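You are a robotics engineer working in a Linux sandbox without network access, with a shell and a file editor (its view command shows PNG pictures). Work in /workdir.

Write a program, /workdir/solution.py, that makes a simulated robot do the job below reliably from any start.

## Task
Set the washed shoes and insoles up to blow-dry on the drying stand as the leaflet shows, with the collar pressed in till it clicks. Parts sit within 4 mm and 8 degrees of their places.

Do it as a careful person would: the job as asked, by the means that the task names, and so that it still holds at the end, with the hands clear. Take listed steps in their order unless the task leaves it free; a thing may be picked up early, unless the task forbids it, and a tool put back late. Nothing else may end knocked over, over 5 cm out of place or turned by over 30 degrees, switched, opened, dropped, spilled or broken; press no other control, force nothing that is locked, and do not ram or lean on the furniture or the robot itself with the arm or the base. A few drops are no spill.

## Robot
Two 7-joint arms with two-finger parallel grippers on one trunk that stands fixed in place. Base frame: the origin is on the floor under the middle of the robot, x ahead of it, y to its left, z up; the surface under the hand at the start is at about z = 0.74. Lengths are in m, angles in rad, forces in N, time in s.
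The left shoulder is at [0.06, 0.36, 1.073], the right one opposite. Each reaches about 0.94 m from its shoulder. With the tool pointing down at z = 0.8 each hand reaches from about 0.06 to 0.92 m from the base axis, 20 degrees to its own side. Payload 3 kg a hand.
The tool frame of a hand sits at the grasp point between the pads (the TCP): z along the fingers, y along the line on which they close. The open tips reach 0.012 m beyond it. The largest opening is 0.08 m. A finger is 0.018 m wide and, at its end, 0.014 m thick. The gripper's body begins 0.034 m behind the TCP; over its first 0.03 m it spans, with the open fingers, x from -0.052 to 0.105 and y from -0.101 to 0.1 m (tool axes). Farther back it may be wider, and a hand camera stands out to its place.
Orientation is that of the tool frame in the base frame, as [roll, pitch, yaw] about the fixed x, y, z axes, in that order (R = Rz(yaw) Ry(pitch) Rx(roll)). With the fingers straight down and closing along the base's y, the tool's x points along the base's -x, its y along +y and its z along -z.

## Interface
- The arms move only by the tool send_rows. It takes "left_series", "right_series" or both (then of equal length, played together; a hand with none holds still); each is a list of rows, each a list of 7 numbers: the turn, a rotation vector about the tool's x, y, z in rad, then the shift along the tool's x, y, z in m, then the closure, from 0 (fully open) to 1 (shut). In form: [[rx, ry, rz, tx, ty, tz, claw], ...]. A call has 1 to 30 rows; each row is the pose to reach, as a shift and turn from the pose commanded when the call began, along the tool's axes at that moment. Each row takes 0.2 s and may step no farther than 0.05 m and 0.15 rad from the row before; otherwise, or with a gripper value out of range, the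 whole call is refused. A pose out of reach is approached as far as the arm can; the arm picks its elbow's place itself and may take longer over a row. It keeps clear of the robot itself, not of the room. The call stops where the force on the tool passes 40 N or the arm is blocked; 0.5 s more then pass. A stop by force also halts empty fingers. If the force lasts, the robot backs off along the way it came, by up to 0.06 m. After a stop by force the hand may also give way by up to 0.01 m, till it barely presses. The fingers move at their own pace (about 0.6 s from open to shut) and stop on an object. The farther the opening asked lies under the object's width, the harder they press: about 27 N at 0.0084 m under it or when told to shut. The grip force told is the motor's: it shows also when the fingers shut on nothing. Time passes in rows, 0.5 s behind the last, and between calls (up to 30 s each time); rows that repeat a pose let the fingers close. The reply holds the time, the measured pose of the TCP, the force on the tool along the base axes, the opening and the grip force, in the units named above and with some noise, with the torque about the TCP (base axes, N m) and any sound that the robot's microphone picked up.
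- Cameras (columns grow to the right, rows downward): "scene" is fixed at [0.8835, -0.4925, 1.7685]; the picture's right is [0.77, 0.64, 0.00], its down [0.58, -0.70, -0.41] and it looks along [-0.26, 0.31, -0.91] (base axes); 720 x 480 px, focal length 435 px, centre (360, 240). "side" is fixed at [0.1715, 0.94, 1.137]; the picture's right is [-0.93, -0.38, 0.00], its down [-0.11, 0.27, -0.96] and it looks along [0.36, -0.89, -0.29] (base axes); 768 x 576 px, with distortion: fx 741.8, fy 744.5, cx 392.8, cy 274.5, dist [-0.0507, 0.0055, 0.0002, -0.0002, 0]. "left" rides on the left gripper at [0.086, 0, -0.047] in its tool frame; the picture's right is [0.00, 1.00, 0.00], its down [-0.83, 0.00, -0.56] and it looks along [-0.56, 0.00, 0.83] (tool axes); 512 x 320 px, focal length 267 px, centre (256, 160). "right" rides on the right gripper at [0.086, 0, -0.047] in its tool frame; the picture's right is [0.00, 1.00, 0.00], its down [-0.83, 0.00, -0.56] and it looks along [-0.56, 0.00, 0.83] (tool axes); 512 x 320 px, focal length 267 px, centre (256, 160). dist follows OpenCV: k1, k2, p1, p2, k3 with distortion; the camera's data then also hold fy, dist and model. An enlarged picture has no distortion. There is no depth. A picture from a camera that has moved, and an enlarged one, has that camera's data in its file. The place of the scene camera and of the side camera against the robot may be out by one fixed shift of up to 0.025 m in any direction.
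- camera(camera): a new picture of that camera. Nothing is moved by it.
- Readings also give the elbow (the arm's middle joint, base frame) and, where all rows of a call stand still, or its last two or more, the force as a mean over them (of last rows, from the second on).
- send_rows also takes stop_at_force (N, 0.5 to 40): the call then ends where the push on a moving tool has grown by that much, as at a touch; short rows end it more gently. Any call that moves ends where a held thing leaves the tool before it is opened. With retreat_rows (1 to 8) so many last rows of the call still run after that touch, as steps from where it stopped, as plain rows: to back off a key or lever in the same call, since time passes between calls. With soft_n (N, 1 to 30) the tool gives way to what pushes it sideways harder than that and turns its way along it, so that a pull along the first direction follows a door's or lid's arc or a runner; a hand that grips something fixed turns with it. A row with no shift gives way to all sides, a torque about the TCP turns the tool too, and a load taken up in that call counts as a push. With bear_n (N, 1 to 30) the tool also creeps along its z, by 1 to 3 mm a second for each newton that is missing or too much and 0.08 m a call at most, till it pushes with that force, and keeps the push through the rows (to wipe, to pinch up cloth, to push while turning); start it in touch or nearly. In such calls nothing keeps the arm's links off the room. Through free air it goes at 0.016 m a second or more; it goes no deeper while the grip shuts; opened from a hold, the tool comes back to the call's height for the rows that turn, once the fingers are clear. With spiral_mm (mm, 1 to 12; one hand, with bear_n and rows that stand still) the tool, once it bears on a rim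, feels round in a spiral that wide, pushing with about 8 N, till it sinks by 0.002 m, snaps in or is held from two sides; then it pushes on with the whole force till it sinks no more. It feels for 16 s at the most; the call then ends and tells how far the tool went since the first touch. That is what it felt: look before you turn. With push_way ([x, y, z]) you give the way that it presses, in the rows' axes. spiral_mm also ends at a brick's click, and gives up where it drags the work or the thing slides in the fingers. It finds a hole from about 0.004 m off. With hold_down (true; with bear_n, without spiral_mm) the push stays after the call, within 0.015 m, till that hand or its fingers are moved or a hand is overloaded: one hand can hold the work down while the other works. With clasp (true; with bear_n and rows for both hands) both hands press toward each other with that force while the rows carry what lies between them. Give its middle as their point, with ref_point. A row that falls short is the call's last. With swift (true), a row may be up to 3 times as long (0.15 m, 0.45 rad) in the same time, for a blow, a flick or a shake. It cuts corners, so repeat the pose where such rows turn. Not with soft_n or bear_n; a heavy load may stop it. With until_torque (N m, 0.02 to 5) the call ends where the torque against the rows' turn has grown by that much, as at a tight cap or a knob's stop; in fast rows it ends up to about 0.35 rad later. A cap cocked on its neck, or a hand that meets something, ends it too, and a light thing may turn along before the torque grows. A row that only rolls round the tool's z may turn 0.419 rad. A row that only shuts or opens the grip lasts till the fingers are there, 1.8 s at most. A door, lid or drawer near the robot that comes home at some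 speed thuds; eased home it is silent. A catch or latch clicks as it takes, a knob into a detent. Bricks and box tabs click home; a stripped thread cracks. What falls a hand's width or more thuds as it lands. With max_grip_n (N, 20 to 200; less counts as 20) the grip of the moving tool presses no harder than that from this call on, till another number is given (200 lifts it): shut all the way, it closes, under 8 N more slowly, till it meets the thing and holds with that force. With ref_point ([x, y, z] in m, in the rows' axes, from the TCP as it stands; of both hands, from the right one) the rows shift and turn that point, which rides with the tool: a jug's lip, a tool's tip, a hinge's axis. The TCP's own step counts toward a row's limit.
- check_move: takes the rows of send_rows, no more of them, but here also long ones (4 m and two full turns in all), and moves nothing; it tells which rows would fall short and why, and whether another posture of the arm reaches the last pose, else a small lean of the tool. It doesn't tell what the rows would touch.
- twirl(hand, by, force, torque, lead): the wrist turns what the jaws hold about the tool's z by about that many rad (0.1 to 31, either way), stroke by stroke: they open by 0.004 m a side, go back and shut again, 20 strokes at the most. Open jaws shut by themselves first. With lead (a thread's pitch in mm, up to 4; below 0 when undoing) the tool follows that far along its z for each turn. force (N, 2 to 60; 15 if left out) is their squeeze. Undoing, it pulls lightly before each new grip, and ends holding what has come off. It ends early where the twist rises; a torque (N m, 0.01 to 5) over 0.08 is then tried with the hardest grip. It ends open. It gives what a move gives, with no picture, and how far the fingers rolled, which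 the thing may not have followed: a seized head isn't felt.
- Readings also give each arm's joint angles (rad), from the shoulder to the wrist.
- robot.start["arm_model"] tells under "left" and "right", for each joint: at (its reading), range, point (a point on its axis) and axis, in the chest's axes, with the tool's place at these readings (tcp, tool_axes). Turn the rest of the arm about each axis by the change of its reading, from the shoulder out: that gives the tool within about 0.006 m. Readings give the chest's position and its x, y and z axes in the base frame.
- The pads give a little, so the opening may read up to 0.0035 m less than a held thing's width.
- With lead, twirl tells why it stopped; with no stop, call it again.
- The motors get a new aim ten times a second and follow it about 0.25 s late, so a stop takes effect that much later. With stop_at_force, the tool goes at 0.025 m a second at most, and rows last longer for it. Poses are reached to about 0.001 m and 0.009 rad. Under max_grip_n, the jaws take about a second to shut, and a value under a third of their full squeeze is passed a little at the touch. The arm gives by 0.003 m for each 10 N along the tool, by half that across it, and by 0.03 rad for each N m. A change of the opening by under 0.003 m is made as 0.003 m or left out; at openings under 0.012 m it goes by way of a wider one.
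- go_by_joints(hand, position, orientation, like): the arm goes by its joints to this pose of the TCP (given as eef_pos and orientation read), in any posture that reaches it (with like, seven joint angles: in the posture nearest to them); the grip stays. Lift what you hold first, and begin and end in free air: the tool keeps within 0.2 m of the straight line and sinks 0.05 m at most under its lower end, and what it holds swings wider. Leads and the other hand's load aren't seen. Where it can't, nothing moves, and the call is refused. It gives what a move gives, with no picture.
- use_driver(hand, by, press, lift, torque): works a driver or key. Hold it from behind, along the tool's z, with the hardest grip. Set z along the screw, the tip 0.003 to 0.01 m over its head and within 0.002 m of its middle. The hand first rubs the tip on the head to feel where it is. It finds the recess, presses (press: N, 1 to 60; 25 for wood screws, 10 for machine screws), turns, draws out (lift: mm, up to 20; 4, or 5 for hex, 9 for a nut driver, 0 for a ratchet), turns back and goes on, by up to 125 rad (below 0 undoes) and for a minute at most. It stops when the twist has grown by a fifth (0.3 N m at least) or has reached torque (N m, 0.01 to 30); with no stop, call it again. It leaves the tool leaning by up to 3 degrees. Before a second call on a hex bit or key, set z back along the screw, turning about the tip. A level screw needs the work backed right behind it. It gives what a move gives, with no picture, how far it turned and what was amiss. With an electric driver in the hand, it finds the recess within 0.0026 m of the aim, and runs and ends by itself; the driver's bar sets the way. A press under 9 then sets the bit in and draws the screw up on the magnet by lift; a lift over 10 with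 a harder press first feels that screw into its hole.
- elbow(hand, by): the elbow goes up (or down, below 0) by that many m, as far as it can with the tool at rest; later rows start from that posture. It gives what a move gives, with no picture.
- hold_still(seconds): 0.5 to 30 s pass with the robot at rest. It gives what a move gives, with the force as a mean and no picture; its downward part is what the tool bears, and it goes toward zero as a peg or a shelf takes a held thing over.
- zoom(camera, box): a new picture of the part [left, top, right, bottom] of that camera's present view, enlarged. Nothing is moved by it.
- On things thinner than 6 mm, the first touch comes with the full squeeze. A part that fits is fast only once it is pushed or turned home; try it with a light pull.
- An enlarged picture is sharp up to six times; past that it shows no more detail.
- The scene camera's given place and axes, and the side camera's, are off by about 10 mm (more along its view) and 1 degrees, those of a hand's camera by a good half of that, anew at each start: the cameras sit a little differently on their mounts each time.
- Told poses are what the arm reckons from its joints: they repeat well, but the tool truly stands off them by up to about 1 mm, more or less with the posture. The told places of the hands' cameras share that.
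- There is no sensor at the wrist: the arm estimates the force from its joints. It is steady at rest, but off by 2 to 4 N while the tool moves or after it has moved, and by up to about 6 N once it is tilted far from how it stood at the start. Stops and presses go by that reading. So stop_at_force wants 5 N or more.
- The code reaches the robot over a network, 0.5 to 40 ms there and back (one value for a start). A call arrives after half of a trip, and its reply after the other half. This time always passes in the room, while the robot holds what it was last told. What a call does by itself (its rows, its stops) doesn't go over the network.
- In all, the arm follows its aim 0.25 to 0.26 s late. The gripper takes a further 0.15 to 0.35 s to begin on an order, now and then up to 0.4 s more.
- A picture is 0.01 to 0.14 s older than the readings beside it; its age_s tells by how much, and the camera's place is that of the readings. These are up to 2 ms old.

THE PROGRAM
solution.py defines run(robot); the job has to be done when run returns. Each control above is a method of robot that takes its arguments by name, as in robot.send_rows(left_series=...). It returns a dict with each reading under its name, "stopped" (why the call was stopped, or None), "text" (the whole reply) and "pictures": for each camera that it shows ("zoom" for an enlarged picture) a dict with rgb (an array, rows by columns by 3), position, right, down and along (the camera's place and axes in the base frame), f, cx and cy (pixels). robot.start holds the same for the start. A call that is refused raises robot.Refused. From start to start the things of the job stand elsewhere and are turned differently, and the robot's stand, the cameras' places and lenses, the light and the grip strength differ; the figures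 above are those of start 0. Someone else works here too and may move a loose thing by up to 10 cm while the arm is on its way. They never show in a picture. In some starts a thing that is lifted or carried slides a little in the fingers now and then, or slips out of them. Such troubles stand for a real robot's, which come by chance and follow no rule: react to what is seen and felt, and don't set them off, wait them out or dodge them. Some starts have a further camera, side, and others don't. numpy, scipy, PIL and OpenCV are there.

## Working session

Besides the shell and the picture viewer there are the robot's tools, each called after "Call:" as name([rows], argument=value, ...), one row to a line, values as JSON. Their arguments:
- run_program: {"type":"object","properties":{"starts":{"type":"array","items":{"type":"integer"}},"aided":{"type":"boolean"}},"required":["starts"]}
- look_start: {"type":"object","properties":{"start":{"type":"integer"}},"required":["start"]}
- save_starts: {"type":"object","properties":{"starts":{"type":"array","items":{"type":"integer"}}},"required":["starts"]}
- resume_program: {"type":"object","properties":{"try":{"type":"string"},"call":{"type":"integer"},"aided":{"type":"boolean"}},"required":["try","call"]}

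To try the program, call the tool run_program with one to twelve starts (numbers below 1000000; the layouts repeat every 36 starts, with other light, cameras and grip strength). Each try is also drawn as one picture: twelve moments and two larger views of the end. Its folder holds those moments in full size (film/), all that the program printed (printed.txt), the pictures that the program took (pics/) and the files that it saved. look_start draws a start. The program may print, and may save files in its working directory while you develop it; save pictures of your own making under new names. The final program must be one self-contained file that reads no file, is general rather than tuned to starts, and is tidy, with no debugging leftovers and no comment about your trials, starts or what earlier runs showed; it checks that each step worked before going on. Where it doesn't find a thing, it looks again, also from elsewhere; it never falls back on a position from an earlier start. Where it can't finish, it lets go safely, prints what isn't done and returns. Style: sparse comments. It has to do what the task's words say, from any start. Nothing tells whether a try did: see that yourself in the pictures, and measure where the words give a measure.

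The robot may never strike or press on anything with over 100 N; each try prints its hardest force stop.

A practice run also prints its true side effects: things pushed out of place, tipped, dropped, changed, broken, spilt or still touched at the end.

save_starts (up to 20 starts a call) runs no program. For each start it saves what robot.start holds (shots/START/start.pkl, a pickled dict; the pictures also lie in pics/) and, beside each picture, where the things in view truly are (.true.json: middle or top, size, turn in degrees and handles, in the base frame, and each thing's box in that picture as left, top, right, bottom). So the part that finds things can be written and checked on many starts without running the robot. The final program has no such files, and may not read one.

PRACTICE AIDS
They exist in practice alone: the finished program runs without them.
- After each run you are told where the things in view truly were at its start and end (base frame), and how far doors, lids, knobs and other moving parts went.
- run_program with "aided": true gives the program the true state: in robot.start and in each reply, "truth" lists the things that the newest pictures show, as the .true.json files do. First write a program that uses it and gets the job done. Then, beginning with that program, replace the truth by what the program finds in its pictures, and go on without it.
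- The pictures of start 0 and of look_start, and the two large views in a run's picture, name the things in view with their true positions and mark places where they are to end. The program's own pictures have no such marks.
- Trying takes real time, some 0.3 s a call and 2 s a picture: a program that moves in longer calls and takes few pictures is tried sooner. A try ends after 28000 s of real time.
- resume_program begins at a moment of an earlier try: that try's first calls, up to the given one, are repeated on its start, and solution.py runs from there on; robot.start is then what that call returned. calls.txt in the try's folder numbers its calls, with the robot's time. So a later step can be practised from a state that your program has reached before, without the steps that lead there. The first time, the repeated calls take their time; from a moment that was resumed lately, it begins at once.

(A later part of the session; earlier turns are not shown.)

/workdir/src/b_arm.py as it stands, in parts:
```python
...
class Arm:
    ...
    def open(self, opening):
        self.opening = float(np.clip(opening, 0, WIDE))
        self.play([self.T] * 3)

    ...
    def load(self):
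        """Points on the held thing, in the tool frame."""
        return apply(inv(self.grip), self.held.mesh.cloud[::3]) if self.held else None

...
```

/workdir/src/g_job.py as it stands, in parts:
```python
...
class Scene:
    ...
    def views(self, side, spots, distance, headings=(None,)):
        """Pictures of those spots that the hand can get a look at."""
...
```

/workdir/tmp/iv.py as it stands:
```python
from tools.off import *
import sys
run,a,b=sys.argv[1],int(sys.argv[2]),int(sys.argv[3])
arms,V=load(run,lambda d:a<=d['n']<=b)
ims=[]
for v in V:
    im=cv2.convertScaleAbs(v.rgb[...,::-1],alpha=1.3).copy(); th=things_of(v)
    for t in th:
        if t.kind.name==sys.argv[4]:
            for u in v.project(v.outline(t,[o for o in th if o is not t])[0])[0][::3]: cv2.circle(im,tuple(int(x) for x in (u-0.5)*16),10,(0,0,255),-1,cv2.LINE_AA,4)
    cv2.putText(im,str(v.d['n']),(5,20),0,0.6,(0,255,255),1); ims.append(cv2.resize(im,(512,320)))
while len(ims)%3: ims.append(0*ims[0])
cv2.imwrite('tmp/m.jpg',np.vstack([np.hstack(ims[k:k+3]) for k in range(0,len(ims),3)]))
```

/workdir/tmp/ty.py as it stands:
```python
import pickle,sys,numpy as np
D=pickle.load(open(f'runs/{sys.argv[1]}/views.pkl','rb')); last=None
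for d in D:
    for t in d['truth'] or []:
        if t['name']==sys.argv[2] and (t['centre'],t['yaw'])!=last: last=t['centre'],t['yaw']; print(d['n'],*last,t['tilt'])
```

View /workdir/tmp/m.jpg

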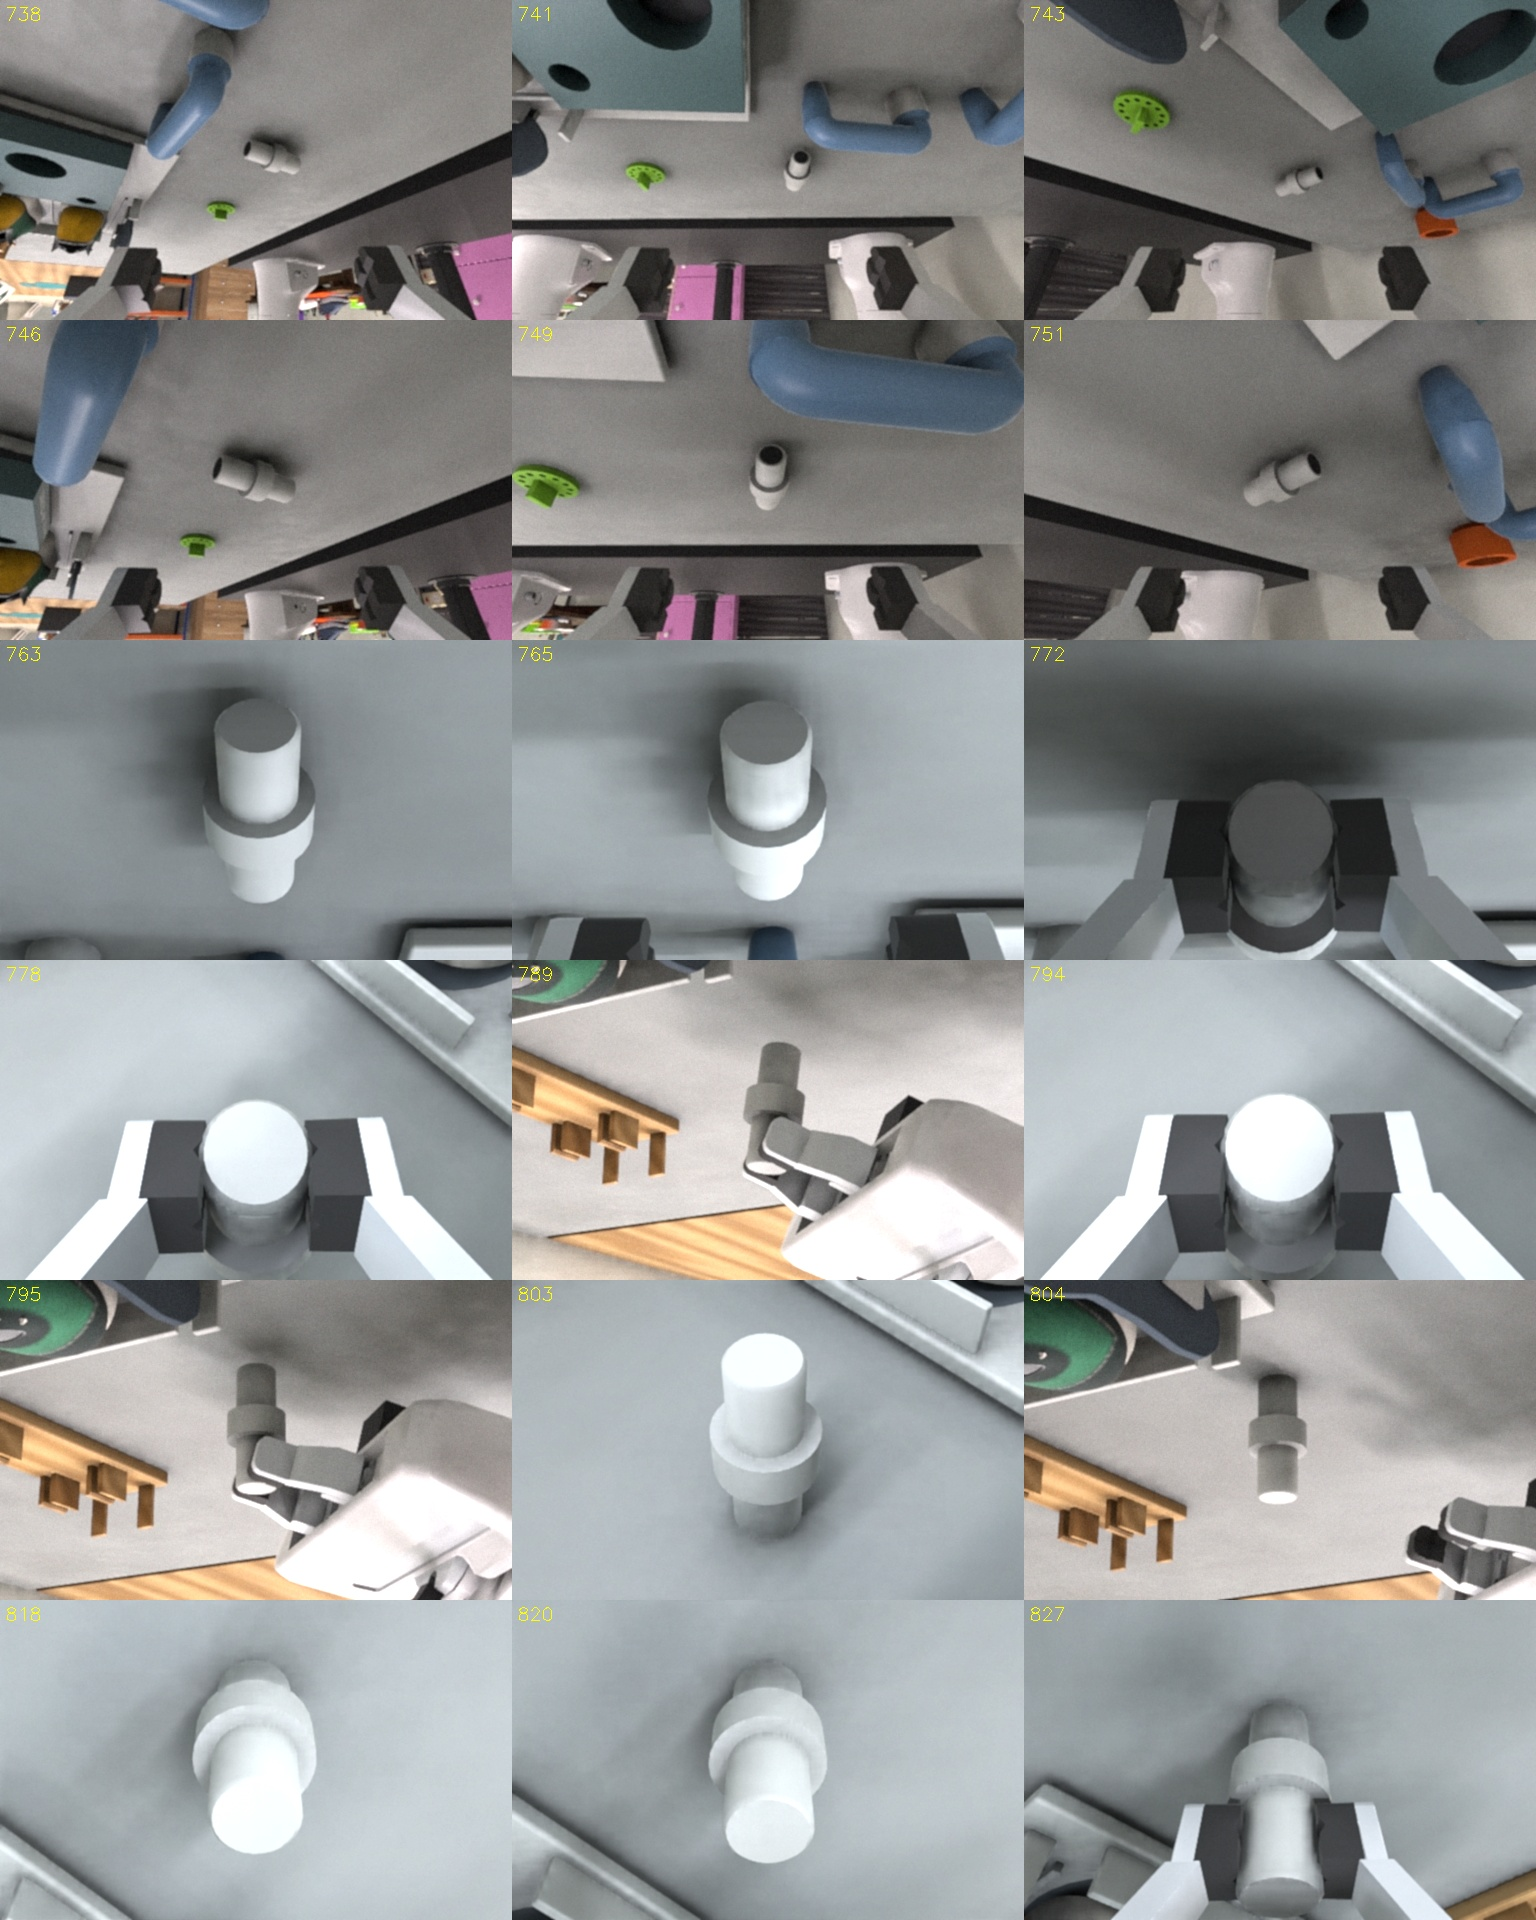

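```bash
cd /workdir/runs/039_start57; awk -F'[][ ]' '$2>=255 && $2<=600' log.txt | grep -vE "base shown|fit stand|regrip|unwind|fit (shoe|joiner|spout|cart)" | cut -c1-170 | head -120; cd /workdir; ./py tmp/ty.py 039_start57 "washed insole" | head -40
```

```text
[261 325s] across insole 0.82 [ 1.4 -0.   0.3  0.   0.2 -0. ] truth-est [ 2.5 -0.2  0.5] tilt 6/6
[266 334s]   rows {'stop_at_force': 7} F [ 2.9 -0.5  0.8] gap 0.0034 STOP stopped in row 9 (left hand): FORCE []
[266 334s] touch: left -0.1
[266 334s] put: left -0.1
[267 335s]   open left 11 -> gap 10.5 F [ 3.  -0.6 -0.1] q [ 0.29  0.45  0.16  2.36 -0.39  0.26 -0.81]
[271 337s]  fit insole 2 q 0.54 [519.3 121.   12.    3.3   0.  -93.8] moved 3.6 3.4
[271 337s]  fit insole 2 q 0.73 [518.9 121.1  12.    4.8  -0.  -93.3] moved 3.4 0.3
[271 337s] placed [ 3.4  0.2  0.   4.8 -0.  -0.3] [3.5 4.8] truth-est [1.4 0.9 0.8] tilt 5/5
[271 337s] plan insole 17.9 1 Stop
[273 345s] TAKE right insole grasp [ 30.   0.  48.  -0. -15. 180.] opening 20 tool [515.2  91.3  60.   -3.1 -15.   87.5]
[276 350s]  fit insole 1 q 0.85 [518.9 121.1  12.    4.9   0.  -92.7] moved 0.0 0.6
[278 351s]  fit insole 1 q 0.85 [518.9 121.1  12.    5.1   0.  -92.7] moved 0.0 0.2
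[284 359s]   open right 0 -> gap 3.4 F [-0.3 -0.2 -0.3] q [ 0.65  0.64  0.13  2.    0.23  0.3  -1.  ]
[285 359s]  grip insole q 0.51 delta [ 0.   1.2 -0.   0.  -0.   0. ]
[285 359s] PUT [519.4 124.5  12.    3.   -0.  -93. ] tool [518.9  94.1  60.3  -0.8 -14.6  87.4] F [-0.3 -0.2 -0.3]
[291 365s] across insole 0.8 [ 4.9  0.   0.8  0.  -0.4 -0. ] truth-est [ 2.1  3.5 -0.2] tilt 3/5
[296 372s] touch: left -1.5
[296 372s] put: left -1.5
[297 375s]   open right 11 -> gap 10.5 F [-0.5  0.1 -0.9] q [ 0.64  0.65  0.14  1.95  0.23  0.37 -0.99]
[301 377s]  fit insole 2 q 0.68 [521.8 127.2  12.    2.3   0.  -93.5] moved 4.5 2.4
[301 377s]  fit insole 2 q 0.97 [518.5 127.5  12.   -2.9   0.  -93.2] moved 3.3 2.1
[301 377s] placed [-3.3 -0.1  0.  -2.9  0.  -0.1] [3.3 2.9] truth-est [-0.5  0.8  0.8] tilt 3/3
[301 377s] plan insole 19.5 1 Stop
[303 388s] TAKE right insole grasp [-15.   0.  34.   0.  15. 180.] opening 11 tool [518.1 142.5  46.   -3.1  15.   86. ]
[305 390s]  fit insole 1 q 0.85 [518.3 127.5  12.   -3.2   0.  -92.7] moved 0.3 0.6
[307 391s]  fit insole 1 q 0.95 [518.4 127.5  12.   -3.1   0.  -92.6] moved 0.1 0.1
[312 397s]   rows {'stop_at_force': 9} F [1.4 2.1 2. ] gap 0.0105 STOP stopped in row 8 (right hand): FORCE []
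[312 397s] MISHAP the hand met something on its way to the insole
[316 405s] TRUTH off washed insole 204.5 [521. 128.  44.] -93.0 5
[323 414s]  fit insole 3 q 0.84 [721.2 115.8  11.9  -6.8   0.  -91. ] moved 1.8 2.8
[323 414s] find insole 1.27 [519.3 126.2  12.   -3.6   0.  -92.4]
[335 434s] find insole 1.43 [518.8 126.9  12.   -4.1   0.  -92.6]
[335 434s] plan insole 19.6 1 Stop
[339 449s] TAKE left insole grasp [-15.   0.  34.   0. -15.   0.] opening 11 tool [518.2 141.9  46.    3.1 -15.  -93.4]
[342 454s]  fit insole 1 q 0.95 [518.3 126.9  12.   -4.9   0.  -92.4] moved 0.5 0.8
[344 455s]  fit insole 1 q 0.96 [518.4 126.9  12.   -4.8   0.  -92.7] moved 0.0 0.3
[349 460s]   rows {'stop_at_force': 9} F [2.  1.  0.9] gap 0.0112 STOP stopped in row 7 (left hand): FORCE []
[349 460s] MISHAP the hand met something on its way to the insole
[359 476s]  fit insole 2 q 0.48 [724.6 116.   12.   -4.3   0.  -90.3] moved 1.9 2.5
[359 476s]  fit insole 2 q 0.87 [723.5 115.9  12.   -3.8   0.  -92.6] moved 1.3 2.0
[359 476s] find insole 1.08 [516.9 126.8  12.   -6.3  -0.  -93.4]
[367 490s] find insole 1.17 [517.3 126.9  12.   -5.7  -0.  -93.3]
[367 490s] plan insole 20.3 1 Stop
[367 490s] TAKE left insole grasp [-15.   0.  34.   0.  15. 180.] opening 11 tool [516.9 141.9  46.   -3.1  15.   85.9]
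[371 506s]  fit insole 1 q 0.90 [518.7 126.8  12.   -4.7  -0.  -92.8] moved 1.4 1.0
[373 506s]  fit insole 1 q 0.97 [518.3 126.8  12.   -4.9   0.  -92.8] moved 0.3 0.2
[378 512s]   rows {'stop_at_force': 9} F [ 1.6 -0.3  1.3] gap 0.0116 STOP stopped in row 7 (left hand): FORCE []
[378 512s] MISHAP the hand met something on its way to the insole
[391 534s]  fit insole 2 q 0.90 [724.4 115.8  12.   -2.5   0.  -92.2] moved 1.0 1.3
[391 534s] find insole 1.08 [517.3 127.   12.   -5.9  -0.  -93.3]
[399 549s] find insole 1.14 [517.9 126.8  12.   -5.5  -0.  -93.3]
[399 549s] plan insole 21.6 1 Stop
[401 561s] TAKE right insole grasp [ 30.   0.  48.  -0. -15. 180.] opening 11 tool [514.2  97.   60.   -3.1 -15.   87.5]
[406 570s]  fit insole 1 q 0.89 [517.6 126.9  12.   -5.   -0.  -92.8] moved 0.4 0.7
[408 571s]  fit insole 1 q 0.89 [517.5 126.9  12.   -5.1  -0.  -92.9] moved 0.0 0.2
[413 576s]   rows {'stop_at_force': 9} F [ 0.  -0.9  0.5] gap 0.0109 STOP stopped in row 7 (right hand): FORCE []
[413 576s] MISHAP the hand met something on its way to the insole
[424 593s]  fit insole 3 q 0.83 [721.6 115.9  12.   -5.4   0.  -91.8] moved 2.0 2.9
[424 593s] find insole 1.28 [519.1 126.2  12.   -3.2  -0.  -92.6]
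[436 613s] find insole 1.38 [518.8 126.9  12.   -3.   -0.  -92.9]
[436 613s] plan insole 21.3 1 Stop
[436 613s] MISHAP there is no way to bring the insole to its place
[447 636s]  fit insole 3 q 0.83 [721.1 115.5  12.   -5.5   0.  -91.5] moved 0.4 0.3
[447 636s] find insole 1.33 [518.9 126.2  12.   -3.   -0.  -92.5]
[459 656s] find insole 1.39 [518.7 126.8  12.   -3.2  -0.  -92.7]
[459 656s] plan insole 21.2 1 Stop
[463 672s] TAKE left insole grasp [30.  0. 48.  0. 15.  0.] opening 11 tool [515.3  97.   59.9   3.1  15.  -91.9]
[467 680s]  fit insole 1 q 0.91 [518.4 126.9  12.   -4.   -0.  -92.8] moved 0.3 0.9
[469 681s]  fit insole 1 q 0.92 [518.4 126.9  12.   -4.2  -0.  -92.9] moved 0.1 0.2
[474 686s]   rows {'stop_at_force': 9} F [ 2.3 -2.5  0.2] gap 0.0109 STOP stopped in row 7 (left hand): FORCE []
[474 686s] MISHAP the hand met something on its way to the insole
[485 703s]  fit insole 2 q 0.87 [723.9 115.6  12.   -3.3   0.1 -92.4] moved 1.6 1.9
[485 703s] find insole 1.15 [517.3 127.3  12.   -5.7  -0.  -93.3]
[493 718s] find insole 1.18 [517.7 127.4  12.   -5.4  -0.  -93.3]
[493 718s] plan insole 25.0 1 Stop
[495 731s] TAKE right insole grasp [30.  0. 48.  0. 30.  0.] opening 20 tool [514.   97.6  60.    3.5  30.  -91.6]
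[498 737s]  fit insole 1 q 0.94 [517.7 127.4  12.   -4.8  -0.  -92.8] moved 0.0 0.9
[500 738s]  fit insole 1 q 0.94 [517.8 127.4  12.   -4.8  -0.  -92.9] moved 0.1 0.1
[506 746s]   open right 0 -> gap 3.7 F [ 3.7 -0.4 -1.1] q [0.55 0.66 0.29 1.99 1.   0.17 1.39]
[507 746s]  grip insole q 0.46 delta [-0.   0.6 -0.  -0.  -0.  -0. ]
[507 746s] PUT [519.8 123.4  12.1   6.   -0.  -92.7] tool [507.2  93.7  58.8  15.7  29.  -85.1] F [ 3.7 -0.4 -1.1]
[515 753s] across insole 0.81 [ 5.7 -0.  -2.8 -0.  -1.8 -0. ] truth-est [ 0.3 -4.1  0. ] tilt 3/5
[516 757s]   rows {'stop_at_force': 12} F [ 5.3 -0.8 -0.5] gap 0.0034 STOP stopped in row 4 (right hand): FORCE []
[517 758s] MISHAP the insole met something on its way down
[517 758s] plan insole 22.2 1 InHand
[519 763s] PUT [519.2 122.9  12.    3.   -0.  -92.7] tool [509.5  89.7  54.   12.5  31.  -86.3] F [-2.1 -0.4 -2.1]
[522 765s] REFUSED go_by_joints it found no way there; nothing moved
[523 765s] TRUTH off washed insole 16.9 [514. 119.  82.] -94.0 11
[527 771s] across insole 0.55 [-9.   0.   9.5 -0.  -5.3  0. ] truth-est [  4.1  -1.3 -16.2] tilt 12/3
[532 778s] TRUTH off washed insole 14.2 [512. 119.  61.] -92.0 11
[534 778s] across insole 0.57 [ 0.1  0.  13.8 -0.  -0.8 -0. ] truth-est [  2.7  -1.5 -13.8] tilt 11/3
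[539 786s]   rows {'stop_at_force': 7} F [ 0.3 -0.1 -2. ] gap 0.0034 STOP stopped in row 4 (right hand): FORCE []
[539 786s] touch: left 21.8
[540 786s] TRUTH off washed insole 14.2 [513. 120.  51.] -93.0 10
[541 786s] across insole 0.6 [-5.6 -0.   6.1 -0.  -4.   0. ] truth-est [  2.1  -0.7 -13.8] tilt 10/3
[541 786s] MISHAP the insole has turned too far in the fingers
[541 786s] plan insole 26.1 1 InHand
[543 794s] PUT [515.6 121.5  18.8  -9.   -0.  -92.6] tool [516.6  88.8  69.7  -1.6  35.7 -93.7] F [-1.9 -0.9  0.7]
[545 796s] REFUSED go_by_joints it found no way there; nothing moved
[551 802s] across insole 0.56 [-2.  -0.   3.3 -0.   3.   0. ] truth-est [-0.3 -2.9 -3.1] tilt 4/9
[558 809s] across insole 0.53 [-1.  -0.   6.9 -0.   3.9  0. ] truth-est [ 0.  -2.3 -2.9] tilt 4/9
[563 817s]   rows {'stop_at_force': 7} F [ 4.1 -0.4 -0.9] gap 0.0034 STOP stopped in row 4 (right hand): FORCE []
[563 817s] touch: left 18.8
[565 817s] across insole 0.52 [-3.   0.   3.  -0.   2.4  0. ] truth-est [-0.1 -2.1 -3.7] tilt 4/9
[566 822s]   rows {'bear_n': 9, 'soft_n': 5} F [ 3.8 -0.3  8.6] gap 0.0034 STOP  []
[566 822s] bear: left 18.7 off [-0.2  0.5 -0.1  0.   0.1 -0.1]
[567 823s] MISHAP the insole does not go down into its place
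[567 823s] plan insole 33.1 1 InHand
[570 832s]   rows {'stop_at_force': 7} F [ 1.9  0.4 -0.1] gap 0.0034 STOP stopped in row 16 (right hand): FORCE []
[571 833s]   open right 17.4 -> gap 17.3 F [ 1.8  0.3 -0.1] q [0.87 1.19 0.09 1.05 0.64 0.5  2.  ]
[572 836s] MISHAP the insole was not held well enough
[577 847s] TRUTH off washed insole 304.2 [550. 364.  32.] -93.0 3
[584 855s]  fit insole rack 3 q 0.64 [740.7 356.2  -0.    0.    0.  -89.7] moved 1.7 1.1
[584 855s]  fit insole rack 3 q 0.76 [742.5 356.4  -0.    0.    0.  -88.1] moved 1.9 0.3
[584 855s] find insole 0.48 [547.5 358.7   5.2  -4.8  -0.1 -93. ]
[584 855s] find insole 0.48 [547.5 358.7   5.2  -4.8  -0.1 -93. ]
10 [0.724, 0.357, 0.782] -87.0 3
10 [0.764, 0.358, 0.782] -87.0 3
13 [0.724, 0.357, 0.782] -87.0 3
13 [0.764, 0.358, 0.782] -87.0 3
15 [0.724, 0.357, 0.782] -87.0 3
15 [0.764, 0.358, 0.782] -87.0 3
18 [0.724, 0.357, 0.782] -87.0 3
18 [0.764, 0.358, 0.782] -87.0 3
26 [0.724, 0.357, 0.782] -87.0 3
26 [0.764, 0.358, 0.782] -87.0 3
29 [0.724, 0.357, 0.782] -87.0 3
29 [0.764, 0.358, 0.782] -87.0 3
33 [0.724, 0.357, 0.782] -87.0 3
33 [0.764, 0.358, 0.782] -87.0 3
38 [0.724, 0.357, 0.782] -87.0 3
38 [0.764, 0.358, 0.782] -87.0 3
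44 [0.724, 0.357, 0.782] -87.0 3
44 [0.764, 0.358, 0.782] -87.0 3
47 [0.724, 0.357, 0.782] -87.0 3
47 [0.764, 0.358, 0.782] -87.0 3
49 [0.724, 0.357, 0.782] -87.0 3
49 [0.764, 0.358, 0.782] -87.0 3
53 [0.724, 0.357, 0.782] -87.0 3
53 [0.764, 0.358, 0.782] -87.0 3
60 [0.724, 0.357, 0.782] -87.0 3
60 [0.764, 0.358, 0.782] -87.0 3
63 [0.724, 0.357, 0.782] -87.0 3
63 [0.764, 0.358, 0.782] -87.0 3
67 [0.724, 0.357, 0.782] -87.0 3
67 [0.764, 0.358, 0.782] -87.0 3
71 [0.724, 0.357, 0.782] -87.0 3
71 [0.764, 0.358, 0.782] -87.0 3
76 [0.724, 0.357, 0.782] -87.0 3
76 [0.764, 0.358, 0.782] -87.0 3
79 [0.724, 0.357, 0.782] -87.0 3
79 [0.764, 0.358, 0.782] -87.0 3
83 [0.724, 0.357, 0.782] -87.0 3
83 [0.764, 0.358, 0.782] -87.0 3
90 [0.724, 0.357, 0.782] -87.0 3
90 [0.764, 0.358, 0.782] -87.0 3Traceback (most recent call last):
  File "/workdir/tmp/ty.py", line 5, in <module>
    if t['name']==sys.argv[2] and (t['centre'],t['yaw'])!=last: last=t['centre'],t['yaw']; print(d['n'],*last,t['tilt'])
                                                                                           ~~~~~^^^^^^^^^^^^^^^^^^^^^^^^
BrokenPipeError: [Errno 32] Broken pipe
```

```bash
cd /workdir; ./py tmp/iv.py 039_start57 250 312 insole; sed -n '/^def stand_mesh/,/^def leaflet_mesh/p;/^def insole_mesh/,/^def joiner/p' src/a_geometry.py; ./py - <<'E'
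import pickle,numpy as np
D=pickle.load(open('runs/039_start57/views.pkl','rb'))
for d in D:
    if 250<=d['n']<=312:
        t=[t for t in d['truth'] or [] if t['name']=='washed insole' and t['centre'][0]<0.6]
        print(d['n'],d['side'],d['T'][:3,3].round(1),[(x['centre'],x['yaw'],x['tilt']) for x in t])
E
```

```text
def stand_mesh():
    a = np.arange(9) * np.pi / 8
    widths = (0, 19.1, 28, 28.8, 30.7, 36.3, 32.2, 18.6, 0)
    sole = mirrored(np.c_[0 * a, widths, 0 * a], 48)
    sole[:, 0] = 93.75 * np.cos(np.arange(48) * np.pi / 24)
    corners = np.array([(168, -70, 0), (168, 70, 0), (48, 70, 0), (48, -70, 0), (168, -70, 0)])
    box = np.roll(np.vstack([np.linspace(a, b, 6, endpoint=False) for a, b in zip(corners, corners[1:])]), -3, 0)
    well = lathe([(23, 42), (23, 18.1), (0, 18.1)], '', 132)[0]
    parts = [block(0, 0, 170, 115, (0, 12), 'w'), ([box + z * UP for z in (12, 18, 42)] + well, 'kttkk'),
             block(-164, 0, 1.5, 80.5, (12, 33), 'w')]
    parts += [block(-55.4, y, 84.9, 1.7, (12, 17), 'w') for y in (-88, 0, 88)]
    for side in (-1, 1):
        parts.append(lathe([(10.25, 42.05), (0, 42.05)], 'k', 68, side * 44))
        parts.append(([k * sole + (-62.25, side * 44.3, 12.3) for k in (1, 0)], 'f'))
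        parts += slot(side * 102.4, 12, (-15.3, -110.6), (30.9, -151.8), 'w')
    return Mesh(*parts)


def shoe_mesh():
    rings = [mirrored(np.transpose(ring)) for ring in (
        ((89.9, 83, 64.1, 34.9, 5.1, -34.9, -63.3, -82.1, -89.1),
         (0, 18.1, 27.8, 28.1, 28.6, 31, 27.1, 14.2, 0), (0, 0, 0, 0, 0, 0, 0.5, 4, 6.5)),
        ((93.6, 85.7, 65.2, 35.1, 4.6, -35.8, -64, -83.9, -92.7),
         (0, 20.4, 29.6, 30, 29.9, 34, 28.7, 13.7, 0), (7.9, 7.6, 6.6, 8.4, 8.5, 9.6, 11.1, 16, 19.2)),
        ((87.9, 81.1, 63.9, 35.5, 2.2, -34, -64.6, -84.1, -90.2),
         (0, 16.4, 24.4, 25, 25.9, 31.4, 27.5, 15.2, 0), (22.6, 22.8, 23.4, 22, 19.7, 17.7, 18, 21.6, 24.3)),
        ((88.5, 82.2, 64.3, 38.7, 11.5, -30.1, -58.7, -80, -83.4),
         (0, 16.8, 23.9, 25.1, 25.8, 28.8, 27.2, 13.2, 0), (38.6, 35.5, 36.1, 35, 37.1, 30.9, 26.2, 30.1, 26.7)),
        ((82.2, 76.1, 62.9, 39.4, 16.3, -4.8, -32, -45.8, -49.8),
         (0, 12.7, 19.9, 22.1, 23.3, 21.5, 17.7, 9.8, 0), (61.7, 63.3, 54.3, 49.9, 60.1, 51.9, 38.3, 36, 35)),
        ((79.9, 73.6, 62.3, 33.8, 16.8, -3.3, -29.9, -38.1, -41.9),
         (0, 11.5, 18.9, 18.7, 22.5, 19.6, 14.7, 8.4, 0), (66.3, 66, 58.2, 56.3, 67.1, 59, 45.4, 41.6, 41.8)))]
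    mesh = Mesh(([np.zeros((32, 3)), *rings, np.tile((10, 0, 48), (32, 1))], 'wwwgggg'), crease=-2)
    ring, x = np.arange(len(mesh.colours)) // 32, mesh.middles[:, 0]
    mesh.colours[(ring >= 3) & (x > 62)] = 'y'
    mesh.colours[(ring >= 3) & (x < -68) | (ring >= 5)] = 'k'
    return mesh


def insole_mesh():
def insole_mesh():
    outline = [(-79.9, 9.2), (-69.1, 1.3), (-55, 0), (30, 0), (44.8, 3.6), (59.4, 10.9), (70.9, 22), (78.5, 33.7),
    outline = [(-79.9, 9.2), (-69.1, 1.3), (-55, 0), (30, 0), (44.8, 3.6), (59.4, 10.9), (70.9, 22), (78.5, 33.7),
               (82.7, 43), (78.2, 54.1), (68.1, 60.5), (56, 62.5), (39.9, 60.7), (22, 55.9), (-1.7, 44.1),
               (82.7, 43), (78.2, 54.1), (68.1, 60.5), (56, 62.5), (39.9, 60.7), (22, 55.9), (-1.7, 44.1),
               (-28, 41.1), (-52, 41.2), (-68, 38), (-80.5, 28.3), (-83, 18)]
               (-28, 41.1), (-52, 41.2), (-68, 38), (-80.5, 28.3), (-83, 18)]
    return Mesh(moved(prism(outline, (-1.95, 1.95), 'n'), turn(x=90)))
    return Mesh(moved(prism(outline, (-1.95, 1.95), 'n'), turn(x=90)))




def joiner_mesh():
def joiner_mesh():
    return Mesh(lathe([(0, 0), (9, 0), (10, 1), (10, 24), (14.5, 24), (14.5, 38), (10, 38), (10, 61), (9.2, 62),
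                       (7.7, 62), (0, 62)], 'wwwwwwwwwk'))


def spout_mesh():
    arc = np.linspace(0, np.pi / 2, 6)
    way = [(37.5, 26, 0, 11), *[(28.1 + 9.4 * np.cos(a), 36.6 + 9.4 * np.sin(a), a, 11) for a in arc],
           *[(-31.2 - 9.4 * np.sin(a), 36.6 + 9.4 * np.cos(a), a + np.pi / 2, 11) for a in arc],
           (-40.6, 19, np.pi, 11), (-40.6, 0, np.pi, 8.4), (-40.6, 0, np.pi, 0)]
    tube = [apply(shift(x, 0, z) @ turn(y=-np.degrees(a)), lathe([(r, 0)], '', sides=20)[0][0]) for x, z, a, r in way]
    return Mesh(lathe([(0, 0), (14, 0), (14, 26), (0, 26)], 'w', 37.5), (tube, 'b'))


def cartridge_mesh():
    holes = [lathe([(2.35, 6.05), (0, 6.05)], 'k', 16.6 * np.cos(a), 16.6 * np.sin(a), 8)
             for a in np.arange(12) * np.pi / 6]
    return Mesh(lathe([(0, 0), (22.1, 0), (22.1, 6), (0, 6)], 'l'), block(0, 0, 9.8, 2.9, (6, 22.5), 'l'), *holes)


def collar_mesh():
    return Mesh(lathe([(16, 0), (22.4, 0), (22.4, 8), (28, 8), (28, 40), (20.3, 40), (20.3, 12), (16, 12), (16, 0)],
                      'o'))


def dryer_mesh():
    barrel = lathe([(0, 0), (20, 0), (20, 30), (20.6, 30.5), (25.6, 62), (27.8, 90), (28.2, 111.8), (26, 126),
                    (19.4, 135.5), (10, 138.1), (0, 139.3)], 'mmmwwwpppp')
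    handle = lathe([(13.45, 20), (13.45, 63.5), (17.25, 63.5), (17.25, 101), (13.45, 101), (13.45, 112.7),
                    (0, 112.7)], 'pcccpp', sides=16)
    return Mesh(barrel, moved(handle, shift(z=92.35) @ turn(y=86.25)), block(43, 0, 7, 4, (108, 112), 'w'))


def rack_mesh():
    return Mesh(block(0, 0, 100, 32, (0, 10), 'd'),
                *[part for y in (-20, 20) for part in slot(y, 10, (-50.2, 45.2), (-91.4, 91.4), 'd')])


def holder_mesh():
    return Mesh(block(0, 0, 45, 45, (0, 36), 'd'), lathe([(20.6, 36.05), (0, 36.05)], 'h'))


def leaflet_mesh():
254 right [ 701.9 -207.5  270. ] [([0.51, 0.124, 0.839], -93.0, 6)]
259 left [510.9 110.4  83.1] [([0.512, 0.121, 0.815], -93.0, 6)]
260 left [510.9 110.4  83.1] [([0.512, 0.121, 0.815], -93.0, 6)]
261 right [ 701.9 -207.4  270.2] [([0.512, 0.121, 0.815], -93.0, 6)]
269 left [506.2 110.8 136.1] [([0.517, 0.12, 0.784], -93.0, 5)]
270 left [506.2 110.8 136.1] [([0.517, 0.12, 0.784], -93.0, 5)]
271 right [ 702.1 -207.2  270.1] [([0.517, 0.12, 0.784], -93.0, 5)]
276 right [509.1  69.9 143.1] [([0.517, 0.12, 0.784], -93.0, 5)]
278 right [511.9  77.2 113.5] [([0.517, 0.12, 0.784], -93.0, 5)]
285 right [515.6  90.9  60.3] [([0.518, 0.119, 0.784], -92.0, 3)]
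287 right [515.4  90.9  62.1] [([0.518, 0.119, 0.785], -92.0, 3)]
288 right [515.4  90.9  62.1] [([0.518, 0.119, 0.785], -92.0, 3)]
291 left [718.  324.4 181.2] [([0.518, 0.119, 0.785], -92.0, 3)]
299 right [519.5  76.5 142.3] [([0.521, 0.128, 0.784], -93.0, 3)]
300 right [519.5  76.5 142.3] [([0.521, 0.128, 0.784], -93.0, 3)]
301 left [717.7 324.6 181.1] [([0.521, 0.128, 0.784], -93.0, 3)]
305 right [514.4 164.4 128.6] [([0.521, 0.128, 0.784], -93.0, 3)]
307 right [515.9 156.8  98.3] [([0.521, 0.128, 0.784], -93.0, 3)]
```

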